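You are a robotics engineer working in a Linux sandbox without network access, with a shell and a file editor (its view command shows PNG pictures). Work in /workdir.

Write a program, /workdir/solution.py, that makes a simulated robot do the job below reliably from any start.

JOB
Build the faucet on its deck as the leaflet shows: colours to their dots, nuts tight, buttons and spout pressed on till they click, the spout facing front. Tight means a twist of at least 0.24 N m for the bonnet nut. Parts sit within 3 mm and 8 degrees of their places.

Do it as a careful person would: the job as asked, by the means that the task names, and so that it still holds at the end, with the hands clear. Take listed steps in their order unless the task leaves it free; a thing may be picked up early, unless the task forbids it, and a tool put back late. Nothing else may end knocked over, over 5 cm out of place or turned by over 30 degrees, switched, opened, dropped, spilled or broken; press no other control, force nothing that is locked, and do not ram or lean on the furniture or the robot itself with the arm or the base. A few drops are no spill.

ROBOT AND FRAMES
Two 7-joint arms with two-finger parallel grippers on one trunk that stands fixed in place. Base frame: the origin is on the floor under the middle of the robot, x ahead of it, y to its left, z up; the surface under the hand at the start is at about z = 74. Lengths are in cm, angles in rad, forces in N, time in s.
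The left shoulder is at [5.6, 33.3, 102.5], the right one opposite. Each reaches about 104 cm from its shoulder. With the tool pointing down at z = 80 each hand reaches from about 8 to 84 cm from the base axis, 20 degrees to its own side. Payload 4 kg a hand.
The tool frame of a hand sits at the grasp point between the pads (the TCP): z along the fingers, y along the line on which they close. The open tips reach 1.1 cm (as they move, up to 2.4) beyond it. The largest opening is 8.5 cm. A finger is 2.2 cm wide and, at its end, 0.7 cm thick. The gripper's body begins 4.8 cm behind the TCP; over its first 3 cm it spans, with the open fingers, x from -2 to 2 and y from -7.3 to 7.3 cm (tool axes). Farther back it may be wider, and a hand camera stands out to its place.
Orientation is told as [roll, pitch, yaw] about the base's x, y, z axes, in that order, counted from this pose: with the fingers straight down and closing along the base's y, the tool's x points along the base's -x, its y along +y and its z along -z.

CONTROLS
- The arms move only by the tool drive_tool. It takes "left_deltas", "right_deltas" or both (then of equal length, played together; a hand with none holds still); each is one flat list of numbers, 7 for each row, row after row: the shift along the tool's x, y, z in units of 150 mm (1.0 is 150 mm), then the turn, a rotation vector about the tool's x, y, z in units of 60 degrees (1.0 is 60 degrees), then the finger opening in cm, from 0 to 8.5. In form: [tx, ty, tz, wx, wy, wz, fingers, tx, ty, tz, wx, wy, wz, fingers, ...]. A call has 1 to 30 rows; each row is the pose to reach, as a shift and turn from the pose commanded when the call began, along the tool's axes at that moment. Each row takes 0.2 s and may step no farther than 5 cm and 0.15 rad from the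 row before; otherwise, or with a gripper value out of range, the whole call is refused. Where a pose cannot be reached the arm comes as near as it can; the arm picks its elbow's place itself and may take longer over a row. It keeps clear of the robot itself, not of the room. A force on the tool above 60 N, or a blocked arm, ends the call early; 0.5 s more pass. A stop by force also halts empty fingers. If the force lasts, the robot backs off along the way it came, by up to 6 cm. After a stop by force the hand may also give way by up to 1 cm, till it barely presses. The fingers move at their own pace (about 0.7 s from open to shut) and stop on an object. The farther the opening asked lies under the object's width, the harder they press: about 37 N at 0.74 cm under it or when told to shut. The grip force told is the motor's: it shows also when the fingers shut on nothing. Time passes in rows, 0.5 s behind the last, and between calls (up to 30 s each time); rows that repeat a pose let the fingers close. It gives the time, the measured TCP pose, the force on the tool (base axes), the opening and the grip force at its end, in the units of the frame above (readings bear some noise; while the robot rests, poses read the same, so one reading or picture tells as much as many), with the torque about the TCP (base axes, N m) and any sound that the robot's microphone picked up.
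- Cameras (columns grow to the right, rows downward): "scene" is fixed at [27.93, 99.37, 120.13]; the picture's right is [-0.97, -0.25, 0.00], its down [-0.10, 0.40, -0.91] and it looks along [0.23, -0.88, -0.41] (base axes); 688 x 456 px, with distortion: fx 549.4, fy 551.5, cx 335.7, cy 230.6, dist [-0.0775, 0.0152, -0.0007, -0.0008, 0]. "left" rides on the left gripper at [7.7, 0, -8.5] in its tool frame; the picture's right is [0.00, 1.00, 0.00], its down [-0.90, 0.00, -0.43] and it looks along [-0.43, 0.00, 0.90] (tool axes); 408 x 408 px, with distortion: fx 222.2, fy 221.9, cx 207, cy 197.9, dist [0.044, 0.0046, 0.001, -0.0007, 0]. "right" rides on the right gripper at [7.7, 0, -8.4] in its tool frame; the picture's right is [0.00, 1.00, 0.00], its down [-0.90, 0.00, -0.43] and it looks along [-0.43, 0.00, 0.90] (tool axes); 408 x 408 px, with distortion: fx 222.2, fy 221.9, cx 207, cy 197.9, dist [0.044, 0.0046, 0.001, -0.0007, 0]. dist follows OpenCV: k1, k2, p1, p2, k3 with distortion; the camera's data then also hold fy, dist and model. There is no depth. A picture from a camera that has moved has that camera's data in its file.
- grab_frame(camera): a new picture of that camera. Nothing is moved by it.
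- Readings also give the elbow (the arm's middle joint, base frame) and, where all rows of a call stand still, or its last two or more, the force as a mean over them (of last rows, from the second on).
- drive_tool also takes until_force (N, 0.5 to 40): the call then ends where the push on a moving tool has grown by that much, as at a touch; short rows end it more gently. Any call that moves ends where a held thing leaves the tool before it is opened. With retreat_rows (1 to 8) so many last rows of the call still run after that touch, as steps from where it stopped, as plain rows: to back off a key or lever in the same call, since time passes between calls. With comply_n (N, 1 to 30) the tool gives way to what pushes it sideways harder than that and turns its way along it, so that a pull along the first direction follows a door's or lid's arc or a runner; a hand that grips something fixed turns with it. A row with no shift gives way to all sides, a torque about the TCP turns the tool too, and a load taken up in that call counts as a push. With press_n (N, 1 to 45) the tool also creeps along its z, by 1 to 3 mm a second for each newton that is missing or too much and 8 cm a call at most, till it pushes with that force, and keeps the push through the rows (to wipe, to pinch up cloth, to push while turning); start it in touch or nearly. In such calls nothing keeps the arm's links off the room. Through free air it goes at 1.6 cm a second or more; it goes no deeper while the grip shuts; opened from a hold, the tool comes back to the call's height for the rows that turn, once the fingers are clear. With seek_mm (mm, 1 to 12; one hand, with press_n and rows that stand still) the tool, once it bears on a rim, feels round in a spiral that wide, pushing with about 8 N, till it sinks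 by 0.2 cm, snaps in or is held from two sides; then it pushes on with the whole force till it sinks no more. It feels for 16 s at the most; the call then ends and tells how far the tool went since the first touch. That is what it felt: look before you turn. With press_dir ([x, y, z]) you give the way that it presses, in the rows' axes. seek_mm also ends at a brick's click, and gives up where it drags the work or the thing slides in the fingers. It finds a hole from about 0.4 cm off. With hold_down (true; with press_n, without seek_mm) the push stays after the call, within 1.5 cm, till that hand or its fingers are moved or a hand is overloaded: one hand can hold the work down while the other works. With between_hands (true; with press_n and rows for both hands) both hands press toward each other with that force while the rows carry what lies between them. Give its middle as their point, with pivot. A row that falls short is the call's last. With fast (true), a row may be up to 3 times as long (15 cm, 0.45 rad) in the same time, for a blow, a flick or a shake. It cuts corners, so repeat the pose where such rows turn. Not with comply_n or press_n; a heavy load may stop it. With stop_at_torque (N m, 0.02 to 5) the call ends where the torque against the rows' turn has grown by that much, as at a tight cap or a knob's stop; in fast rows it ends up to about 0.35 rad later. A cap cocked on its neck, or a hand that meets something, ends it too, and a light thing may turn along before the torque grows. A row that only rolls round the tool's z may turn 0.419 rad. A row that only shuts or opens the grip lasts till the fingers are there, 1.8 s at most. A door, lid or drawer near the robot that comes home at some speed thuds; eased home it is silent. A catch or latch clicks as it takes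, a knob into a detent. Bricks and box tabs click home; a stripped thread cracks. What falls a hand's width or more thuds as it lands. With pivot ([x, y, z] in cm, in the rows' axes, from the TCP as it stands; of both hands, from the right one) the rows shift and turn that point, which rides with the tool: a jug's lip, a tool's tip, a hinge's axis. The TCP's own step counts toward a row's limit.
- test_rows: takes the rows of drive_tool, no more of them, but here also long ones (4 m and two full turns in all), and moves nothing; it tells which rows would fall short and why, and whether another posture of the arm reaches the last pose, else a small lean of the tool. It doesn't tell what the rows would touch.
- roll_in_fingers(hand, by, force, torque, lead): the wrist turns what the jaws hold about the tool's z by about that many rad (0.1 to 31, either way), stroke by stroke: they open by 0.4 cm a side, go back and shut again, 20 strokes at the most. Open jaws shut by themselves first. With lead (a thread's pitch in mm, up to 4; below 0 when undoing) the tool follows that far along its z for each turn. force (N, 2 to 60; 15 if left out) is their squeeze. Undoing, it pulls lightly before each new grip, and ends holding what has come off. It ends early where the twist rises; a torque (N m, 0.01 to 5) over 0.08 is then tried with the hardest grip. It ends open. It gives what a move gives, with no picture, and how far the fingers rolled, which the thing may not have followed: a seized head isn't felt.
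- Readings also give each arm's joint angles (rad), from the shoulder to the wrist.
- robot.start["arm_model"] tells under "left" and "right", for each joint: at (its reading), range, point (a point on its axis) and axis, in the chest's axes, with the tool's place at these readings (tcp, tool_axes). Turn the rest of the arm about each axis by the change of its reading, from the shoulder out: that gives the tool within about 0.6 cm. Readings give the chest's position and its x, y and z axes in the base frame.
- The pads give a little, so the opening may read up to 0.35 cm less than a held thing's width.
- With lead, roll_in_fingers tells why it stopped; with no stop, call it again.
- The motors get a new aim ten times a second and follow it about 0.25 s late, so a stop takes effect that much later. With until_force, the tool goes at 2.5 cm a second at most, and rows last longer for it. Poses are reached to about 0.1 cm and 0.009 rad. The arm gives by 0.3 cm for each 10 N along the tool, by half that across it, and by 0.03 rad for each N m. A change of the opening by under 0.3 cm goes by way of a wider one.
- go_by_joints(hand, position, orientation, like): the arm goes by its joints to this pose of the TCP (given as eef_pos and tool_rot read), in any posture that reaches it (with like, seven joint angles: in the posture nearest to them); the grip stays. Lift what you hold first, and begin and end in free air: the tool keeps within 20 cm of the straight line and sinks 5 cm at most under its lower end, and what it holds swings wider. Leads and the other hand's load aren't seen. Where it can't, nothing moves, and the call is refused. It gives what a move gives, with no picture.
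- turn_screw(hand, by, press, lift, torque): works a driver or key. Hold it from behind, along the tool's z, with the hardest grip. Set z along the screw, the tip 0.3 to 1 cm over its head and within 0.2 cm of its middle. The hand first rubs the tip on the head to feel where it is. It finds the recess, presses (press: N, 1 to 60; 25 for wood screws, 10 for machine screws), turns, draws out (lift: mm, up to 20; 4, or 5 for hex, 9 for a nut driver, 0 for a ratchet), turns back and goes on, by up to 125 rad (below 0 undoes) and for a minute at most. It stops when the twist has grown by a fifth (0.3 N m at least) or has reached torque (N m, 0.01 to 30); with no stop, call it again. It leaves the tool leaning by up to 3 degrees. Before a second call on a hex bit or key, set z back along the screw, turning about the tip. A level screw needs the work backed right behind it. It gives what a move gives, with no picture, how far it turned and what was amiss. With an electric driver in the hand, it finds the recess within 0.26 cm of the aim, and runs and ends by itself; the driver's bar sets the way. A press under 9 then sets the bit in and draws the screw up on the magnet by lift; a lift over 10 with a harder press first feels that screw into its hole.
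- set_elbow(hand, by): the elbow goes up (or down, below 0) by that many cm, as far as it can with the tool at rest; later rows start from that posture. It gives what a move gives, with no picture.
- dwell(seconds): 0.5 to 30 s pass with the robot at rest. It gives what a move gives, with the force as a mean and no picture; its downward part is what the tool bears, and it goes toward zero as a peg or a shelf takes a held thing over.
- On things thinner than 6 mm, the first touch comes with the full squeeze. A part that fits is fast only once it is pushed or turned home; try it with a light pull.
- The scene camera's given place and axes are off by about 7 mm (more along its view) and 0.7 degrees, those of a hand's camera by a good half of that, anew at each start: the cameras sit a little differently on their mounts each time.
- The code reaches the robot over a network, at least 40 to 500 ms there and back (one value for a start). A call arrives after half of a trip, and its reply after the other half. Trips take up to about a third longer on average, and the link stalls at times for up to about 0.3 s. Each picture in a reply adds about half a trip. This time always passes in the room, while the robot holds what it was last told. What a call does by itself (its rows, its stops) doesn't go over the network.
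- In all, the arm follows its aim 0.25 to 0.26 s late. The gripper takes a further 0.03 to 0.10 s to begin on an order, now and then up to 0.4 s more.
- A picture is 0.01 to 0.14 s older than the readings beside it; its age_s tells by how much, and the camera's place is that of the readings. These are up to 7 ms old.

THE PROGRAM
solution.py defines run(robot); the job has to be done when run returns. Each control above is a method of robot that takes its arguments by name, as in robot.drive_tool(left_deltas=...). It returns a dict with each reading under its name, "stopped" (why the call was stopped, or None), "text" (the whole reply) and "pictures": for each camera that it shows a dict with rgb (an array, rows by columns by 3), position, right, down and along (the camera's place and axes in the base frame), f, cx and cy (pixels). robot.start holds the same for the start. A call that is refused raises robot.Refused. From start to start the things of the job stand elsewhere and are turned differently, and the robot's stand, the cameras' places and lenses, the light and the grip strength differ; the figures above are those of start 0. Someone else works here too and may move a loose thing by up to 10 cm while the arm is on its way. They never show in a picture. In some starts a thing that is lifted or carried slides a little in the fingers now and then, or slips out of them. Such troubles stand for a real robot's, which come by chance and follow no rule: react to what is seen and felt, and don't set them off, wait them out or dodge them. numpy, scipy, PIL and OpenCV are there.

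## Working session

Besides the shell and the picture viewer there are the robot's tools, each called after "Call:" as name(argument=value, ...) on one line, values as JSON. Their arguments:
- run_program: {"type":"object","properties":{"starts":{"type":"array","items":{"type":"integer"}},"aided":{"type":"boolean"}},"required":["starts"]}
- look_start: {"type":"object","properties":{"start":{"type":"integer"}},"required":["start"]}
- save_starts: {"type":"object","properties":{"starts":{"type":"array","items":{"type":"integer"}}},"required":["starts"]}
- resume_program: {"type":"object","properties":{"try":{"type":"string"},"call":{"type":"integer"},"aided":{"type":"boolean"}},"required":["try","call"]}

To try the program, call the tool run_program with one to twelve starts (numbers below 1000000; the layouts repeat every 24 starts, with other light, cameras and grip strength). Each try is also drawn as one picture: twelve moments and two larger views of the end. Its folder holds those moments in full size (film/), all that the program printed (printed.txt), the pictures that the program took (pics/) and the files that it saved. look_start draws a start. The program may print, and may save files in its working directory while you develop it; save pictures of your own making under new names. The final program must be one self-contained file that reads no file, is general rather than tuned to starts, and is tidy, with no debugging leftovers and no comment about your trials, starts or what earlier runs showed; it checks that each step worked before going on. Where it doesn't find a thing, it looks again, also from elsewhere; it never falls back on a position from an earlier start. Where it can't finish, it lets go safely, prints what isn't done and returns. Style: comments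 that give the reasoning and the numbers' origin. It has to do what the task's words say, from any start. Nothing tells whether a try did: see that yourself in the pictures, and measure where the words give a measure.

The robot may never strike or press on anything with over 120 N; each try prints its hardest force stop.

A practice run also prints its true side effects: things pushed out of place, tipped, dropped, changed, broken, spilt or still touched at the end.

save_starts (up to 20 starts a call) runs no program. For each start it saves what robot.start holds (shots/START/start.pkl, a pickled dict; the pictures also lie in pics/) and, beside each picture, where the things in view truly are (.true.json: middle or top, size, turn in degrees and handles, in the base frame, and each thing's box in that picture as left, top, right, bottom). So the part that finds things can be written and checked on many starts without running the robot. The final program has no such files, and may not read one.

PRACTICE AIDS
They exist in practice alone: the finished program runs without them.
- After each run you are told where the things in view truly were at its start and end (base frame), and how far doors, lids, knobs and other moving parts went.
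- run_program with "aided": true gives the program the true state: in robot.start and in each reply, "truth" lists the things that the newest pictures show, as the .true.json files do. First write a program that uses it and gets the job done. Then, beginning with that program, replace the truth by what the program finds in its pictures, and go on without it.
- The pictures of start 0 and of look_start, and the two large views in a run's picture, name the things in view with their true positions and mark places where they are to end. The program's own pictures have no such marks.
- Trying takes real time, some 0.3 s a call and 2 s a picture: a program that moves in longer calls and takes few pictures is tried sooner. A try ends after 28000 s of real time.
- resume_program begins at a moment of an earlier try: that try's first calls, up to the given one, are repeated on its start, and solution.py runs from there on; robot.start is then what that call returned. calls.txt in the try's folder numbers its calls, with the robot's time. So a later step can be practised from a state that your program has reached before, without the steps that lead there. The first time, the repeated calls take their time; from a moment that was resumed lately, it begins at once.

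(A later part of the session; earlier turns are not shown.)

```bash
cd /workdir && cat src/c_view.py src/d_find.py
```

```text
# -------------------------------------------------------------------------------- pictures

def tip_reach(opening):
    """How far the finger ends lie beyond the TCP: 1.1 open, 2.4 shut, on links 5.7 long."""
    return np.sqrt(5.715 ** 2 - (opening / 2 - 0.55) ** 2) - 3.28


def mat_colour(images):
    """Log colour of the green mat, the white balance for all of one camera's pictures."""
    logs = np.vstack([log_colour(rgb)[:200:3, ::3].reshape(-1, 3) for rgb in images])
    green = logs[(logs[:, 0] < -0.02) & (logs[:, 1] < 0.02) & (logs[:, 2] > 3.5)]
    if len(green) < 500:
        raise GiveUp("the bench is not in view")
    return np.median(green, 0)


def log_colour(rgb):
    logs = np.log(cv2.GaussianBlur(np.asarray(rgb, np.float32), (0, 0), 0.6) + 8)
    return np.dstack([logs[..., 0] - logs[..., 1], logs[..., 2] - logs[..., 1], logs[..., 1]])


class Camera:
    """A hand camera: its nominal mount, the error of that mount, and the mat's colour in it."""

    def __init__(self, picture, tool_pos, tool_axes):
        axes = np.array([picture["right"], picture["down"], picture["along"]], float).T
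        self.mount_pos = (np.array(picture["position"]) - tool_pos) @ tool_axes
        self.mount_axes = tool_axes.T @ Rotation.from_matrix(axes).as_matrix()
        self.error = np.zeros(6)   # shift and turn, in the camera's own axes
        self.mat = mat_colour([picture["rgb"]])


class View:
    """One picture of a hand camera, with the geometry and the colour classes read from it.

    Its place is taken from the tool's readings, so that what is seen and what is gripped share one frame.
    """

    def __init__(self, picture, camera, opening, tool_pos, tool_axes):
        self.camera, self.opening, self.tool_pos, self.tool_axes = camera, opening, tool_pos, tool_axes
        self.rgb = np.asarray(picture["rgb"], np.uint8)
        self.brightness = float(np.median(np.sqrt(self.rgb[:200:2, ::2] + 6.0)))
        self.size = np.array(self.rgb.shape[1::-1])
        self.focal = np.array([picture["f"], picture.get("fy", picture["f"])], float)
        self.centre = np.array([picture["cx"], picture["cy"]], float)
        self.dist = np.array(picture.get("dist", np.zeros(5)), float)
        self.refresh()

    def refresh(self):
        """Take over the camera's present calibration."""
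        camera, axes = self.camera, self.tool_axes @ self.camera.mount_axes
        self.eye = self.tool_pos + self.tool_axes @ camera.mount_pos + axes @ camera.error[:3]
        self.axes = axes @ turn(camera.error[3:])
        self._tints = None

    def pixels(self, points):
        return self.project(*np.moveaxis(np.asarray(points, float), -1, 0))

    def project(self, *place):
        """The pixels of points given as x, y and z apart, so that a grid needs no array of its points."""
        x, y, depth = (sum((place[k] - float(self.eye[k])) * float(axis[k]) for k in range(3)) for axis in self.axes.T)
        x, y = (np.clip(q / np.maximum(depth, 1e-3), -2, 2) for q in (x, y))
        (k1, k2, p1, p2), (fx, fy), (cx, cy) = self.dist[:4].tolist(), self.focal.tolist(), self.centre.tolist()
        rr = x * x + y * y
        grow = 1 + rr * (k1 + k2 * rr) + 2 * (p1 * y + p2 * x)
        return np.stack([(x * grow + p2 * rr) * fx + cx, (y * grow + p1 * rr) * fy + cy], -1)

    def rays(self, pixels):
        lens = np.array([[self.focal[0], 0, self.centre[0]], [0, self.focal[1], self.centre[1]], [0, 0, 1]])
        q = cv2.undistortPoints(np.array(pixels, float).reshape(-1, 1, 2), lens, self.dist).reshape(-1, 2)
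        return np.c_[q, np.ones(len(q))] @ self.axes.T

    def on_level(self, pixels, z):
        rays = self.rays(pixels)
        return self.eye + rays * ((z - self.eye[2]) / np.minimum(rays[:, 2], -0.05))[:, None]

    def behind_gripper(self, points, margin):
        """Whether the sight of each point crosses the fingers, their links or the palm."""
        eye = (self.eye - self.tool_pos) @ self.tool_axes
        sight = (points - self.tool_pos) @ self.tool_axes - eye
        half, tip = self.opening / 2, tip_reach(self.opening)
        hidden = np.zeros(len(points), bool)
        for x in (2.0, 1.12, 0.4, -0.4, -1.12, -2.0):
            t = (x - eye[0]) / np.minimum(sight[:, 0], -1e-6)
            y, z = np.abs(eye[1] + t * sight[:, 1]), eye[2] + t * sight[:, 2]
            back = tip - z
            gap = np.interp(z, [-7.3, tip - 4.4], [0.6, half]) - margin
            flank = half + 1.5 + 1.3 * np.maximum(back - 3.2, 0) + margin
            begins = -margin if abs(x) < 2 else 3.7 - margin
            hidden |= (t < 1) & (((back > begins) & (y > gap) & (y < flank)) | (z < margin - 4.8))
        return hidden

    def shows(self, points, margin=0.1):
        uv = self.pixels(points)
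        return (uv > 3).all(-1) & (uv < self.size - 4).all(-1) & ~self.behind_gripper(points, margin)

    @property
    def tints(self):
        """Soft maps (0 to 255) of the colour classes, and of where the gripper leaves the view free.

        Against the mat, in logs of red/green and blue/green: grey lies at (0.17, 0.11),
        red at (0.95, 0), blue at (-0.1, 0.55), wood at (0.39, -0.26), brass at (0.37, -0.52).
        """
        if self._tints is None:
            a, b, level = np.moveaxis(log_colour(self.rgb) - self.camera.mat.astype(np.float32), -1, 0)
            cols, rows = np.meshgrid(np.arange(1.5, self.size[0], 4), np.arange(1.5, self.size[1], 4))
            far = self.eye + 100 * self.rays(np.c_[cols.ravel(), rows.ravel()])
            covered = self.behind_gripper(far, 0.3).reshape(cols.shape).astype(np.float32)
            free = (cv2.resize(covered, tuple(self.size)) < 0.25).astype(np.float32)
            mat = ramp(np.hypot(a, b), 0.15, 0.09)
            # Shadows of the arms darken whole stretches, so brightness counts against the mat nearby.
            small = cv2.resize(np.dstack([mat * free * level, mat * free]), (34, 34), interpolation=cv2.INTER_AREA)
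            small = cv2.resize(cv2.GaussianBlur(small, (0, 0), 2.5), tuple(self.size))
            level = level - small[..., 0] / (small[..., 1] + 0.02)
            red = ramp(a, 0.45, 0.62) * ramp(b, -0.35, -0.22)
            warm = ramp(b, -0.1, -0.2) * (1 - red)
            grey = ramp(np.hypot(a - 0.18, b - 0.11), 0.17, 0.11) * ramp(a + 0.6 * b, 0.09, 0.16)
            tints = dict(
                free=free, mat=mat, red=red, blue=ramp(b - a, 0.25, 0.4), warm=warm, grey=grey,
                wood=warm * ramp(b, -0.46, -0.38), pale=ramp(level, -0.5, -0.2) * warm,
                white=grey * ramp(level, 0.12, 0.3), paper=(1 - mat) * ramp(level, -0.2, 0.0),
                dark=ramp(np.hypot(a - 0.2, b - 0.1), 0.22, 0.15) * ramp(level, -0.1, -0.3),
                black=ramp(level, -0.9, -1.25))
            self._tints = {name: (255 * tint).astype(np.uint8) for name, tint in tints.items()}
        return self._tints

    def sample(self, tint, uv):
        """A tint (0 to 1) at a table of pixels, and how far each is in free view."""
        value, free = (cv2.remap(self.tints[name], uv.astype(np.float32), None, cv2.INTER_LINEAR) / np.float32(255)
                       for name in (tint, "free"))
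        return value * free, free

    def edge_strength(self, uv, normal):
        """0 to 1 for an edge across each normal; it saturates, so that glints do not outweigh the rest."""
        low = np.clip(uv.min((0, 1)).astype(int) - 4, 0, self.size - 8)
        high = np.clip(uv.max((0, 1)).astype(int) + 5, low + 8, self.size)
        image = np.sqrt(self.rgb[low[1]:high[1], low[0]:high[0]].astype(np.float32) + 6) / self.brightness
        image = cv2.GaussianBlur(cv2.resize(image, None, fx=2, fy=2, interpolation=cv2.INTER_CUBIC), (0, 0), 1.1)
        uv = 2 * (uv - low.astype(np.float32)) + 0.5
        gx, gy = (cv2.remap(cv2.Sobel(image, cv2.CV_32F, *order) / 4, uv, None, cv2.INTER_LINEAR)
                  for order in ((1, 0), (0, 1)))
        nx, ny = normal[:, :1].astype(np.float32), normal[:, 1:].astype(np.float32)
        across, lengthwise = gx * nx + gy * ny, gy * nx - gx * ny
        g = np.sqrt(np.einsum("...c,...c", across, across)) - 0.7 * np.sqrt(np.einsum("...c,...c", lengthwise, lengthwise))
        g = np.maximum(g, 0)
        return g / (g + 0.08)


def slide(direction, span):
    """A freedom for fit: a shift by up to span."""
    return np.r_[direction, 0, 0, 0] * span


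def spin(axis, span):
    """A freedom for fit: a turn by up to span."""
    return np.r_[0, 0, 0, axis] * span


def on_table(span):
    return [slide(EX, span), slide(EY, span)]


def fit(views, shape, pos, axes, freedoms, pivot=None):
    """Move a shape within its freedoms till its edges lie on the pictures' edges.

    A grid search, each round three times as fine.  Returns place, axes and mean edge strength.
    """
    pos, freedoms = np.array(pos, float), np.array(freedoms, float)
    pivot = pos if pivot is None else pivot
    per_side = {1: 15, 2: 12, 3: 6, 4: 4}[len(freedoms)]
    quality = 0.0
    for _ in range(4):
        grid = np.array(list(itertools.product(np.linspace(-1, 1, 2 * per_side + 1), repeat=len(freedoms))))
        total, count = np.zeros(len(grid)), 0
        for view in views:
            points, along = seen_edges(shape, (view.eye - pos) @ axes)
            points, along = points @ axes.T + pos, along @ axes.T
            free = view.shows(points)
            if free.sum() < 8:
                continue
            points, along = points[free], along[free]
            uv = view.pixels(points)
            tangent = unit(view.pixels(points + 0.01 * along) - uv)
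            flows = np.array([view.pixels(points + 0.1 * (f[:3] + np.cross(f[3:], points - pivot))) - uv
                              for f in freedoms]) / 0.1
            for k in range(0, len(grid), 700):
                moved = (uv + np.einsum("gf,fpc->gpc", grid[k:k + 700], flows)).astype(np.float32)
                total[k:k + 700] += view.edge_strength(moved, np.c_[-tangent[:, 1], tangent[:, 0]]).sum(1)
            count += len(points)
        if not count:
            break
        best = np.argmax(total - 1e-6 * (grid ** 2).sum(1))
        move, quality = grid[best] @ freedoms, total[best] / count
        pos, pivot = turn(move[3:]) @ (pos - pivot) + pivot + move[:3], pivot + move[:3]
        axes = turn(move[3:]) @ axes
        freedoms, per_side = freedoms * 1.3 / per_side, 3
    return pos, axes, quality


# --------------------------------------------------------------------------------- finding

class Plan:
    """A grid over a stretch of the bench, onto which the pictures are laid, level by level."""
    CELL = 0.2

    def __init__(self, views, low, high):
        self.views, self.low = views, np.array(low[:2], float)
        self.x, self.y = np.meshgrid(*(np.arange(low[k], high[k], self.CELL) for k in (0, 1)), indexing="ij")

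    def tint(self, name, z):
        """The weighted sum of a tint over the views, and the sum of the weights."""
        total, weights = np.zeros((2, *self.x.shape), np.float32)
        for view in self.views:
            # Sights flatter than 48 degrees from upright show more of a part's flank than of its top.
            reach = 1.1 * (view.eye[2] - z)
            low, high = (np.clip((view.eye[:2] + r - self.low) / self.CELL, 0, self.x.shape).astype(int)
                         for r in (-reach, reach))
            if (high > low).all():
                x, y = self.x[low[0]:high[0], :1].astype(np.float32), self.y[:1, low[1]:high[1]].astype(np.float32)
                value, free = view.sample(name, view.project(x, y, float(z)))
                weight = ramp(np.hypot(x - float(view.eye[0]), y - float(view.eye[1])), float(reach), 0.4 * float(reach))
                total[low[0]:high[0], low[1]:high[1]] += weight * value
                weights[low[0]:high[0], low[1]:high[1]] += weight * free
        return total, weights

    def ring(self, name, z, inner, outer, lobes=0):
        """Mean of a tint on a ring round each cell; with lobes, that harmonic of it (complex)."""
        n = int(np.ceil(outer / self.CELL))
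        x, y = np.mgrid[-n:n + 1, -n:n + 1] * self.CELL
        ring = ((np.hypot(x, y) >= inner - 0.01) & (np.hypot(x, y) <= outer + 0.01)).astype(np.float32)
        ring /= ring.sum()
        total, weights = self.tint(name, z)
        weights = cv2.filter2D(weights, -1, ring)
        if lobes:
            wave = ring * np.exp(1j * lobes * np.arctan2(y, x))
            total = cv2.filter2D(total, -1, wave.real) + 1j * cv2.filter2D(total, -1, wave.imag)
        else:
            total = cv2.filter2D(total, -1, ring)
        return total / np.maximum(weights, 1e-3), weights > 0.05

    def likeness(self, zones, colour, floor):
        """How well each cell matches the zones (0 to 1), and a cross's yaw there."""
        shares, yaw = [], np.zeros_like(self.x)
        for name, z, inner, outer in zones:
            if name == "cross":
                wave, known = self.ring("grey", floor + z, inner, outer, lobes=4)
                share, yaw = np.minimum(np.abs(wave) / 0.17, 1), np.angle(wave) / 4
            else:
                tint = name.lstrip("-").replace("own", colour or "")
                share, known = self.ring(tint, floor + z, inner, outer)
                share = 1 - share if name[0] == "-" else share
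            shares.append(np.clip(share, 0, 1) * known)
        return np.prod(shares, 0) ** (2 / len(shares)), yaw

    def covered(self, outline):
        mask = np.zeros(self.x.shape, np.uint8)
        cv2.fillConvexPoly(mask, np.round((outline[:, 1::-1] - self.low[::-1]) / self.CELL).astype(np.int32), 1)
        return mask > 0

    def peaks(self, zones, colour, floor, allowed, count, least):
        """The best matching places: (likeness, position, yaw)."""
        score, yaw = self.likeness(zones, colour, floor)
        score = score * allowed
        found = []
        while len(found) < count and score.max() > least:
            k = np.unravel_index(np.argmax(score), score.shape)
            found.append((float(score[k]), np.array([self.x[k], self.y[k], floor]), float(yaw[k])))
            score[np.hypot(self.x - self.x[k], self.y - self.y[k]) < 2.5] = 0
        return found


def facing(views, pos, count=3):
    """The views that look most steeply down on a place."""
    usable = [v for v in views if v.shows(np.array([pos]), 0.3)[0]]
    return sorted(usable, key=lambda v: apart(v.eye, pos) / (v.eye[2] - pos[2]))[:count]


def measure(views, thing, span):
    """Fit a standing part to the pictures.  Returns the fitted part and the strength of its edges."""
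    freedoms = on_table(span)
    if thing.kind in (HANDLE, SPOUT):
        freedoms.append(spin(UP, 0.15))
    if thing.kind is SPOUT:
        freedoms.append(spin(thing.axes[:, 1], 0.05))   # it leans on its peg
    pos, axes, quality = fit(views, thing.kind.shape, thing.pos, thing.axes, freedoms)
    return Thing(thing.kind, thing.colour, pos, axes), quality


def candidates(plan, kind, colour, floor, allowed, count):
    """Parts of one kind in the plan, as (score, part); colours and edges must both agree."""
    found = []
    for likeness, pos, yaw in plan.peaks(kind.zones, colour, floor, allowed, count, 0.15):
        views = facing(plan.views, pos + kind.height * UP)
        thing, quality = measure(views, Thing(kind, colour, pos, turn(yaw * UP)), 0.6)
        found.append((likeness * quality, thing))
    return found


def find_dot(views, colour, near=None):
    """A coloured dot on the deck's grey top: (likeness, position), or None."""
    low, high = BENCH if near is None else (near[:2] - 4, near[:2] + 4)
    zones = [("own", 0, 0, 0.5), ("grey", 0, 1.0, 1.25)]
    found = [peak[:2] for view in views for peak in Plan([view], low, high).peaks(zones, colour, DECK_TOP, 1, 1, 0.4)]
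    return max(found, key=lambda peak: peak[0], default=None)


@dataclass
class Deck:
    pos: np.ndarray   # the foot of the middle post
    yaw: float        # of its x, which points to the back
    sides: dict       # for each dot's colour, +1 on the left or -1 on the right

    def at(self, x, y, z):
        return np.r_[(self.pos + turn(self.yaw * UP) @ [x, y, 0])[:2], z]

    def outline(self):
        return rectangle(self.at(0, DECK_MIDDLE_Y, TABLE), self.yaw, (-DECK_HALF[0], DECK_HALF[0]), DECK_HALF[1])


def rectangle(origin, yaw, x_range, half_y):
    (near, far), y = x_range, half_y
    return origin + np.array([(near, -y, 0), (far, -y, 0), (far, y, 0), (near, y, 0)]) @ turn(yaw * UP).T


def find_deck(views):
    """The deck from its two dots, which lie 20.4 apart along its front."""
    red, blue = (find_dot(views, colour) for colour in ("red", "blue"))
    if red is None or blue is None or abs(apart(red[1], blue[1]) - 2 * VALVE_Y) > 2.5:
        return None
    side = 1 if red[1][1] > blue[1][1] else -1
    left = side * (red[1] - blue[1])
    yaw = np.arctan2(-left[0], left[1])
    return Deck((red[1] + blue[1]) / 2 - DOT_X * heading(yaw), yaw, {"red": side, "blue": -side})


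DOT, VALVE_RIM, HOLE = flat(0.7), flat(1.03, 1.35), flat(1.41)


def calibrate(views, deck):
    """Solve for both cameras' mount errors and the deck's place, from the deck's known marks.

    First the dots alone, found by colour however far off; then, twice, all marks by their edges.
    Returns the median misfit in pixels.
    """
    cameras = list({id(v.camera): v.camera for v in views}.values())
    dots = [(DOT, (DOT_X, side * VALVE_Y, DECK_TOP), 1.0, colour) for colour, side in deck.sides.items()]
    rims = [(VALVE_RIM, (0, side * VALVE_Y, VALVE_TOP), 0.5, None) for side in (1, -1)]
    for marks in [dots] + 2 * [dots + rims + [(HOLE, (0, HOLE_Y, DECK_TOP), 0.7, None)]]:
        sightings = []
        for view, (shape, place, weight, colour) in itertools.product(views, marks):
            pos = deck.at(*place)
            if marks is dots:
                dot = find_dot([view], colour, pos)
                if dot is None:
                    continue
                pos = dot[1]
            rim = circle(pos, shape[0].rings[-1][0] + 0.2, 8)
            if view.shows(rim, 0.3).all() and apart(view.eye, pos) < 1.1 * (view.eye[2] - pos[2]):
                pos, _, quality = fit([view], shape, pos, np.eye(3), on_table(0.4))
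                if quality > 0.35:
                    sightings.append((view, place, view.pixels(pos), weight))
        if min(sum(s[0].camera is camera for s in sightings) for camera in cameras) < 4:
            return np.inf

        def misfit(x):
            deck.pos[:2], deck.yaw = x[:2], x[2]
            for k, camera in enumerate(cameras):
                camera.error = x[3 + 6 * k:9 + 6 * k].copy()
            for view in views:
                view.refresh()
            # The mounts are told to be off by some 0.4 cm and 0.007 rad; a mark reads to 0.15 px.
            prior = [camera.error * 0.15 / np.repeat([0.4, 0.007], 3) for camera in cameras]
            return np.concatenate([w * (v.pixels(deck.at(*place)) - uv) for v, place, uv, w in sightings] + prior)

        guess = np.concatenate([deck.pos[:2], [deck.yaw]] + [camera.error for camera in cameras])
        best = least_squares(misfit, guess, loss="soft_l1", f_scale=0.2, x_scale="jac")
        left_over = np.median(np.abs(misfit(best.x)))
    return left_over


def find_leaflet(views, deck):
    """Middle of the leaflet's lower edge and its yaw: paper just within its outline, mat just outside."""
    across = np.linspace(1 - LEAFLET_HALF, LEAFLET_HALF - 1, 14)
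    ends = [(side, z) for side in (-1, 1) for z in (0.5, 1, 1.5, 2, 3, 4, 5)]
    inner = np.array([(0.5 * LEAFLET_LEAN, y, 0.5) for y in across]
                     + [(z * LEAFLET_LEAN, side * (LEAFLET_HALF - 0.5), z) for side, z in ends])
    outer = np.array([(-0.9, y, 0) for y in across] + [(z - 0.5, side * (LEAFLET_HALF + 1.0), 0) for side, z in ends])
    best, spans = np.r_[deck.at(22, 2.5, 0)[:2], 0], np.array([12, 14, 0.24])   # it stands behind the gaskets
    for per_side in (12, 4):
        grid = best + spans * np.array(list(itertools.product(np.linspace(-1, 1, 2 * per_side + 1), repeat=3)))
        cos, sin = np.cos(grid[:, 2:]), np.sin(grid[:, 2:])
        score = 1
        for tint, q in (("paper", inner), ("mat", outer)):
            points = np.dstack([grid[:, :1] + cos * q[:, 0] - sin * q[:, 1], grid[:, 1:2] + sin * q[:, 0] + cos * q[:, 1],
                                TABLE + q[:, 2] + 0 * cos])
            total, seen = np.sum([view.sample(tint, view.pixels(points)) for view in facing_region(views, best[:2], 42)], 0)
            score = score * (total / np.maximum(seen, 0.5)).mean(1)
        good = score >= score.max() - 0.01
        best, spans = grid[good].mean(0) if per_side == 4 else grid[np.argmax(score)], spans * 1.5 / per_side
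    return np.r_[best[:2], TABLE], best[2], float(score.max())


def facing_region(views, pos, radius):
    return [view for view in views if apart(view.eye, pos) < radius] or views


def outlines(plan, mask):
    """The patches of a mask over a plan, largest first, as (area, convex outline on the table)."""
    found = cv2.findContours(mask.astype(np.uint8), cv2.RETR_EXTERNAL, cv2.CHAIN_APPROX_SIMPLE)[0]
    hulls = [cv2.convexHull(outline) for outline in found]
    return sorted(((cv2.contourArea(hull) * plan.CELL ** 2,
                    np.c_[plan.low + plan.CELL * hull[:, 0, ::-1], np.full(len(hull), TABLE)]) for hull in hulls),
                  key=lambda patch: -patch[0])


def patches(plan, tint, z, closing):
    """Where a tint prevails: specks under 0.8 cm are dropped and gaps under closing are bridged."""
    total, weights = plan.tint(tint, z)
    mask = cv2.morphologyEx((total > 0.4 * weights + 0.01).astype(np.uint8), cv2.MORPH_OPEN, np.ones((5, 5), np.uint8))
    return cv2.morphologyEx(mask, cv2.MORPH_CLOSE, np.ones((2 * int(closing / plan.CELL / 2) + 1,) * 2, np.uint8))


def depth_inside(outline, pos):
    """How far a place lies inside an outline; below 0 outside."""
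    return cv2.pointPolygonTest(outline[:, :2].astype(np.float32), (float(pos[0]), float(pos[1])), True)


def find_spout(views, near, span):
    """The standing spout near a place: grey along its bend and not beside it.  Returns (score, part)."""
    line = spout_line(np.linspace(0, PI, 11))
    offsets = np.arange(-span, span + 0.1, 0.6)
    grid = np.array(list(itertools.product(offsets + near[0], offsets + near[1], np.arange(0, 2 * PI, PI / 24))))
    cos, sin = np.cos(grid[:, 2:]), np.sin(grid[:, 2:])
    views = facing(views, np.r_[near[:2], TABLE + 10], 4)
    if not views:
        return 0.0, None

    def share(tint, q):
        points = np.dstack([grid[:, :1] + cos * q[:, 0] - sin * q[:, 1], grid[:, 1:2] + sin * q[:, 0] + cos * q[:, 1],
                            HOLDER_TOP + q[:, 2] + 0 * cos])
        total, seen = np.sum([view.sample(tint, view.pixels(points)) for view in views], 0)
        return (total / np.maximum(seen, 0.5)).mean(1)

    holder = np.array([(x, y, 0) for x in (-2, 0, 2.5, 5, 7) for y in (-2, 2)], float)
    score = (share("grey", line) * (1 - share("grey", np.vstack([line[3:8] + 1.8 * EY, line[3:8] - 1.8 * EY])))
             * (0.3 + share("warm", holder)))
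    x, y, yaw = grid[np.argmax(score)]
    spout, quality = measure(views, Thing(SPOUT, None, np.array([x, y, HOLDER_TOP]), turn(yaw * UP)), 0.6)
    return float(score.max() * quality), spout
```

```bash
cd /workdir && cat src/e_plan.py src/f_arm.py
```

```text
# -------------------------------------------------------------------------------- planning

FINGERS_DOWN = np.diag([1.0, -1.0, -1.0])
READING_ZERO = np.diag([-1.0, 1.0, -1.0])   # the tool's axes when tool_rot reads zero
TILTS = (0.0, 0.12, 0.24, 0.36, 0.5, 0.65, 0.8)
WRIST_BACK, STRETCH = 30.95, 72.5   # TCP to wrist, and shoulder to wrist 1 cm short of the straight arm
ROOM_TO_GRIP, ROOM_TO_LET_GO = 2.2, 1.6   # how much wider than the part the jaws open


@dataclass(eq=False)
class Pose:
    """The TCP, the bearing of the hand's camera side, and how far the fingers lean to that side."""
    pos: np.ndarray
    bearing: float
    tilt: float = 0.0

    @property
    def axes(self):
        return turn(self.bearing * UP) @ turn(-self.tilt * EY) @ FINGERS_DOWN

    def shifted(self, by):
        return replace(self, pos=self.pos + by)

    def at_height(self, z):
        return replace(self, pos=np.r_[self.pos[:2], z])

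    def toward(self, other, step):
        """Poses on the straight way to another, at most step and 0.13 rad apart; the last is the other."""
        turning = np.hypot(other.bearing - self.bearing, other.tilt - self.tilt)
        count = max(1, int(np.ceil(max(np.linalg.norm(other.pos - self.pos) / step, turning / 0.13))))
        return [Pose(*(a + k / count * (b - a) for a, b in
                       ((self.pos, other.pos), (self.bearing, other.bearing), (self.tilt, other.tilt))))
                for k in range(1, count + 1)]


def gripper_points(*openings):
    """Points on the hand's outside in the tool frame, about 1 cm apart."""
    def grid(xs, ys, zs):
        return [(x, side * y, z) for x in xs for y in ys for z in zs for side in (1, -1)]

    points = (grid((-2, 0, 2), np.arange(0, 7.4, 1.04), [-4.8])       # palm and links
              + grid((6.3, 7.4, 8.5, 9.6), (0, 0.85, 1.7), [-7.6])    # camera
              + grid((-5, -4), (0, 1.2, 2.4), [-8.5])                 # box across from it
              + grid((5, 6.5, 8), (0, 1.6, 3.2, 4.7), (-14, -16)))    # housing behind it
    for opening in openings:
        half, tip = opening / 2, tip_reach(opening)
        points += grid((-1.1, 0, 1.1), (half, half + 0.7), [tip])
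        points += grid((-1.1, 0, 1.1), (half, half + 1.45), tip - np.array([0.6, 1.6, 2.6]))
        for back in (3.5, 4.3, 5.1, 5.9):
            points += grid((-2, 0, 2), (half, min(7.3, half + 1.5 + 1.3 * (back - 3.2))), [tip - back])
    return np.vstack([points] + [circle(z * UP, 4.7) for z in (-8, -12, -16, -21, -26, -31)])


class Room:
    """The height of all that stands on the bench, from columns (outline, top)."""
    CELL, LOW = 0.25, BENCH[0] - 30

    def __init__(self, columns, floor=TABLE):
        tops = np.full(((BENCH[1] + 30 - self.LOW) / self.CELL).astype(int), floor, np.float32)
        for outline, top in sorted(columns, key=lambda column: column[1]):
            corners = np.round((outline[:, 1::-1] - self.LOW[::-1]) / self.CELL).astype(np.int32)
            cv2.fillConvexPoly(tops, cv2.convexHull(corners), float(max(top, floor)))
        self.widened = {0: tops}

    def tops(self, points, margin):
        """The highest top within margin of each point."""
        if margin not in self.widened:
            size = 2 * int(round(margin / self.CELL)) + 1
            self.widened[margin] = cv2.dilate(self.widened[0], cv2.getStructuringElement(cv2.MORPH_ELLIPSE, (size, size)))
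        tops = self.widened[margin]
        cells = np.clip(np.round((points[:, :2] - self.LOW) / self.CELL).astype(int), 0, np.array(tops.shape) - 1)
        return tops[cells[:, 0], cells[:, 1]]

    def lowest(self, pose, body, margin):
        """The height of the TCP at which a body (points in the tool frame) comes down on something."""
        offsets = body @ pose.axes.T
        return float((self.tops(pose.pos + offsets, margin) - offsets[:, 2]).max())

    def route(self, start, goal, body, least):
        """A way from above start to above goal that keeps 2 cm from everything, and no higher than that.

        It climbs and sinks at 45 degrees and does not dip between two obstacles.
        """
        poses = [start] + start.toward(goal, 2.4)
        need = np.array([max(self.lowest(pose, body, 2.0) + 1.8, least) for pose in poses])
        need[0], need[-1] = max(need[0], start.pos[2]), max(need[-1], goal.pos[2])
        rows = np.arange(len(poses))
        z = (need - 2.4 * np.abs(rows[:, None] - rows)).max(1)
        z = np.minimum(np.maximum.accumulate(z), np.maximum.accumulate(z[::-1])[::-1])
        return [pose.at_height(height) for pose, height in zip(poses, z)]


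def grip_pose(thing, bearing, tilt):
    """Where the tool stands to grip an upright part.

    A leaning finger's lower corner comes to the height of kind.tip, and the part's axis
    runs through the middle of the finger's section 0.8 cm above that corner.
    """
    pose = Pose(np.zeros(3), bearing, tilt)
    slope = max(np.tan(abs(tilt)), 1e-6)
    middle = (min(0.8 / slope, 2.2 / np.cos(tilt) - 0.8 * slope) - 0.8 * slope) / 2
    side = 1 if tilt >= 0 else -1
    corner = thing.pos + thing.kind.tip * UP - side * middle * heading(bearing)
    return pose.shifted(corner + pose.axes @ [side * 1.1, 0, -tip_reach(thing.kind.width)])


def grip_bearings(thing, outward):
    """Bearings at which the jaws can take a part, within the wrist's range round outward."""
    if thing.kind is HANDLE:
        bearings = thing.yaw + PI / 4 + np.arange(4) * PI / 2   # the fingers go between its arms
    elif thing.kind is SPOUT:
        bearings = np.array([thing.yaw + PI])                   # the bend passes out under the palm
    else:
        bearings = outward + np.arange(24) * PI / 12
    return [outward + d for d in wrap(bearings - outward) if abs(d) < 2.3]


def pose_cost(arm, pose, room, body):
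    """What a working pose costs: lean, twist, stretch and crowding.  Infinite where it cannot be had."""
    stretch = arm.stretch(pose.shifted(8 * UP))               # it is approached from 8 cm higher
    if stretch > STRETCH or arm.side * pose.pos[1] < -30:     # farther across, it would meet the other arm
        return np.inf
    tight = [room.lowest(pose, body, margin) > pose.pos[2] + 0.02 for margin in (0.25, 0.75, 1.25, 2.0)]
    if tight[0]:
        return np.inf
    return (1.5 * abs(pose.tilt) + 0.15 * abs(pose.bearing - arm.outward(pose.pos)) + 0.005 * stretch
            + 0.1 * max(stretch - 68, 0) + np.dot(tight[1:], (1.2, 0.5, 0.2)))


def best_grip(arm, thing, tilt, room, slack):
    """The cheapest way for one arm to hold a part where it stands: (cost, pose)."""
    body = gripper_points(thing.kind.width, thing.kind.width + slack)
    poses = [grip_pose(thing, bearing, tilt) for bearing in grip_bearings(thing, arm.outward(thing.pos))]
    return min(((pose_cost(arm, pose, room, body), pose) for pose in poses),
               key=lambda option: option[0], default=(np.inf, None))


@dataclass
class Carry:
    """A planned move of a part by one arm; the lean stays the same, so the part stays upright."""
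    cost: float
    arm: object
    take: Pose
    put: Pose


def plan_carry(arms, thing, from_room, goal, to_room, most_tilt):
    plans = []
    for arm, tilt in itertools.product(arms, (t for t in TILTS if t <= most_tilt)):
        take_cost, take = best_grip(arm, thing, tilt, from_room, ROOM_TO_GRIP)
        if take_cost < np.inf:
            put_cost, put = best_grip(arm, goal, tilt, to_room, ROOM_TO_LET_GO)
            if put_cost < np.inf:
                plans.append(Carry(take_cost + put_cost, arm, take, put))
    return min(plans, key=lambda plan: plan.cost, default=None)


# ------------------------------------------------------------------------------------ arms

SHOULDER = np.array([5.6, 33.3, 0.0])   # from the chest
SAFE_TIPS = TABLE + 13.0                # empty fingers travel over the tallest loose part, wherever it may be


class Arm:
    """One arm.  Rows count from the commanded pose, which no reading tells, so it is kept in aim."""

    def __init__(self, robot, hand):
        self.robot, self.hand, self.side = robot, hand, 1 if hand == "left" else -1
        self.reply = robot.start
        self.shoulder = np.array(robot.start["chest position"]) + SHOULDER * [1, self.side, 1]
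        self.rest = Pose(np.array([42.0, 52.0 * self.side, TABLE + 26]), 0.0)
        self.opening = self.read("width")
        self.aim = self.pose()
        self.held = None     # the part in the jaws, in the tool frame
        self.heard = ""
        self.camera = Camera(robot.start["pictures"][hand], *self.frame())

    def read(self, name):
        return self.reply[f"{self.hand}_{name}"]

    def frame(self):
        return (np.array(self.read("eef_pos"), float),
                Rotation.from_euler("xyz", self.read("tool_rot")).as_matrix() @ READING_ZERO)

    def outward(self, pos):
        return np.arctan2(pos[1] - self.shoulder[1], pos[0] - self.shoulder[0])

    def stretch(self, pose):
        """The distance from the shoulder to the wrist in a pose."""
        return np.linalg.norm(pose.pos - WRIST_BACK * pose.axes[:, 2] - self.shoulder)

    def pose(self):
        """The measured pose; the last joint tells which way round the bearing counts."""
        pos, axes = self.frame()
        roughly = self.outward(pos) - self.side * self.read("joint angles")[6]
        bearing = roughly + wrap(np.arctan2(axes[0, 1], -axes[1, 1]) - roughly)
        return Pose(pos, bearing, np.arctan2(axes[2, 0], -axes[2, 2]))

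    def load(self):
        """The held part in the base frame."""
        return self.held.carried(*self.frame())

    def look(self):
        reply = self.robot.grab_frame(camera=self.hand)
        self.heard += str(reply.get("heard", ""))
        dev_look(self, reply)  # DEV
        return View(reply["pictures"][self.hand], self.camera, self.read("width"), *self.frame())

    def call(self, control, **arguments):
        try:
            self.reply = getattr(self.robot, control)(**arguments)
        except self.robot.Refused as refusal:
            raise Trouble(f"the {self.hand} arm refused a move ({refusal})") from None
        self.heard += str(self.reply.get("heard", ""))
        return self.reply["stopped"] or ""

    def drive(self, poses, **options):
        """Go through poses, one to a row.  Returns whether a touch asked for in options ended it."""
        for first in range(0, len(poses), 30):
            rows, origin, axes = [], self.aim.pos, self.aim.axes
            for pose in poses[first:first + 30]:
                twist = Rotation.from_matrix(axes.T @ pose.axes).as_rotvec()
                rows += [*((pose.pos - origin) @ axes / 15), *(twist / (PI / 3)), self.opening]
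            stop = self.call("drive_tool", **{f"{self.hand}_deltas": [float(x) for x in rows]}, **options)
            short = any("out of reach" in key for key in self.reply)
            self.aim = self.pose() if stop or short else pose
            if "left the tool" in stop:
                raise self.lose()
            if short or (stop and not options):
                raise Trouble(f"the {self.hand} arm did not get there ({stop or 'out of reach'})")
            if stop:
                return True
        return False

    def lose(self):
        """Note that the jaws are empty, and where the part was last."""
        lost, self.held = self.held and self.load(), None
        return Dropped(lost)

    def move(self, *goals, step=4.0):
        """A free move.  The arm arrives within about 0.15 cm, so the reading slowly mends the aim."""
        poses = [self.aim]
        for goal in goals:
            poses += poses[-1].toward(goal, step)
        self.drive(poses[1:] + 2 * poses[-1:])
        now = self.pose()
        self.aim = Pose(*(a + 0.3 * (b - a) for a, b in ((self.aim.pos, now.pos), (self.aim.bearing, now.bearing),
                                                         (self.aim.tilt, now.tilt))))

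    def settle(self, goal):
        """Take out what is left of a move's error; friction in the joints leaves some 0.07 cm."""
        for _ in range(4):
            error = goal.pos - self.pose().pos
            if np.hypot(*error[:2]) < 0.05 and abs(error[2]) < 0.12:
                break
            self.drive(3 * [self.aim.shifted(0.8 * error)])
            self.check_jaws()

    def check_jaws(self):
        if self.held and self.read("width") < max(self.held.kind.width - 0.9, 0.3):
            raise self.lose()

    def travel(self, goal, room, opening=None):
        """Go over all obstacles to above goal; it ends higher than goal where the room demands."""
        self.opening = self.opening if opening is None else opening
        body = gripper_points(self.read("width"), self.held.kind.width if self.held else self.opening)
        if self.held:
            way = room.route(self.aim, goal, np.vstack([body, self.held.surface()]), 0)
        else:
            way = room.route(self.aim, goal, body, SAFE_TIPS + tip_reach(self.opening))
        # The first pose is repeated, so that the lagging arm is up before it moves off.
        self.move(way[0], *way, step=3.5)
        self.check_jaws()

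    def lower(self, z, force, step):
        """Go straight down till the TCP is at z or something pushes back.  Returns whether it touched."""
        poses = self.aim.toward(self.aim.at_height(z), step)
        return self.drive(poses + 2 * poses[-1:], until_force=force)

    def set_jaws(self, opening):
        self.opening = float(np.clip(opening, 0, 8.5))
        self.drive(4 * [self.aim])

    def take_posture(self, pose):
        """Go by the joints to a pose, elbow up and the last joint in the middle of its range."""
        out = self.outward(pose.pos)
        like = [-self.side * out, 0.4, 0, 1.5, 0, 1.2, -self.side * (pose.bearing - out)]
        angles = Rotation.from_matrix(pose.axes @ READING_ZERO).as_euler("xyz")
        self.call("go_by_joints", hand=self.hand, position=pose.pos.tolist(), orientation=angles.tolist(),
                  like=[float(x) for x in like])
        self.aim = self.pose()

    def park(self, room):
        """Out of the other arm's way.  The elbow wanders from move to move; here it is set right."""
        if np.linalg.norm(self.aim.pos - self.rest.pos) > 1:
            self.travel(self.rest, room)
        if abs(self.read("joint angles")[2]) > 0.8:
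            self.take_posture(self.rest)
```

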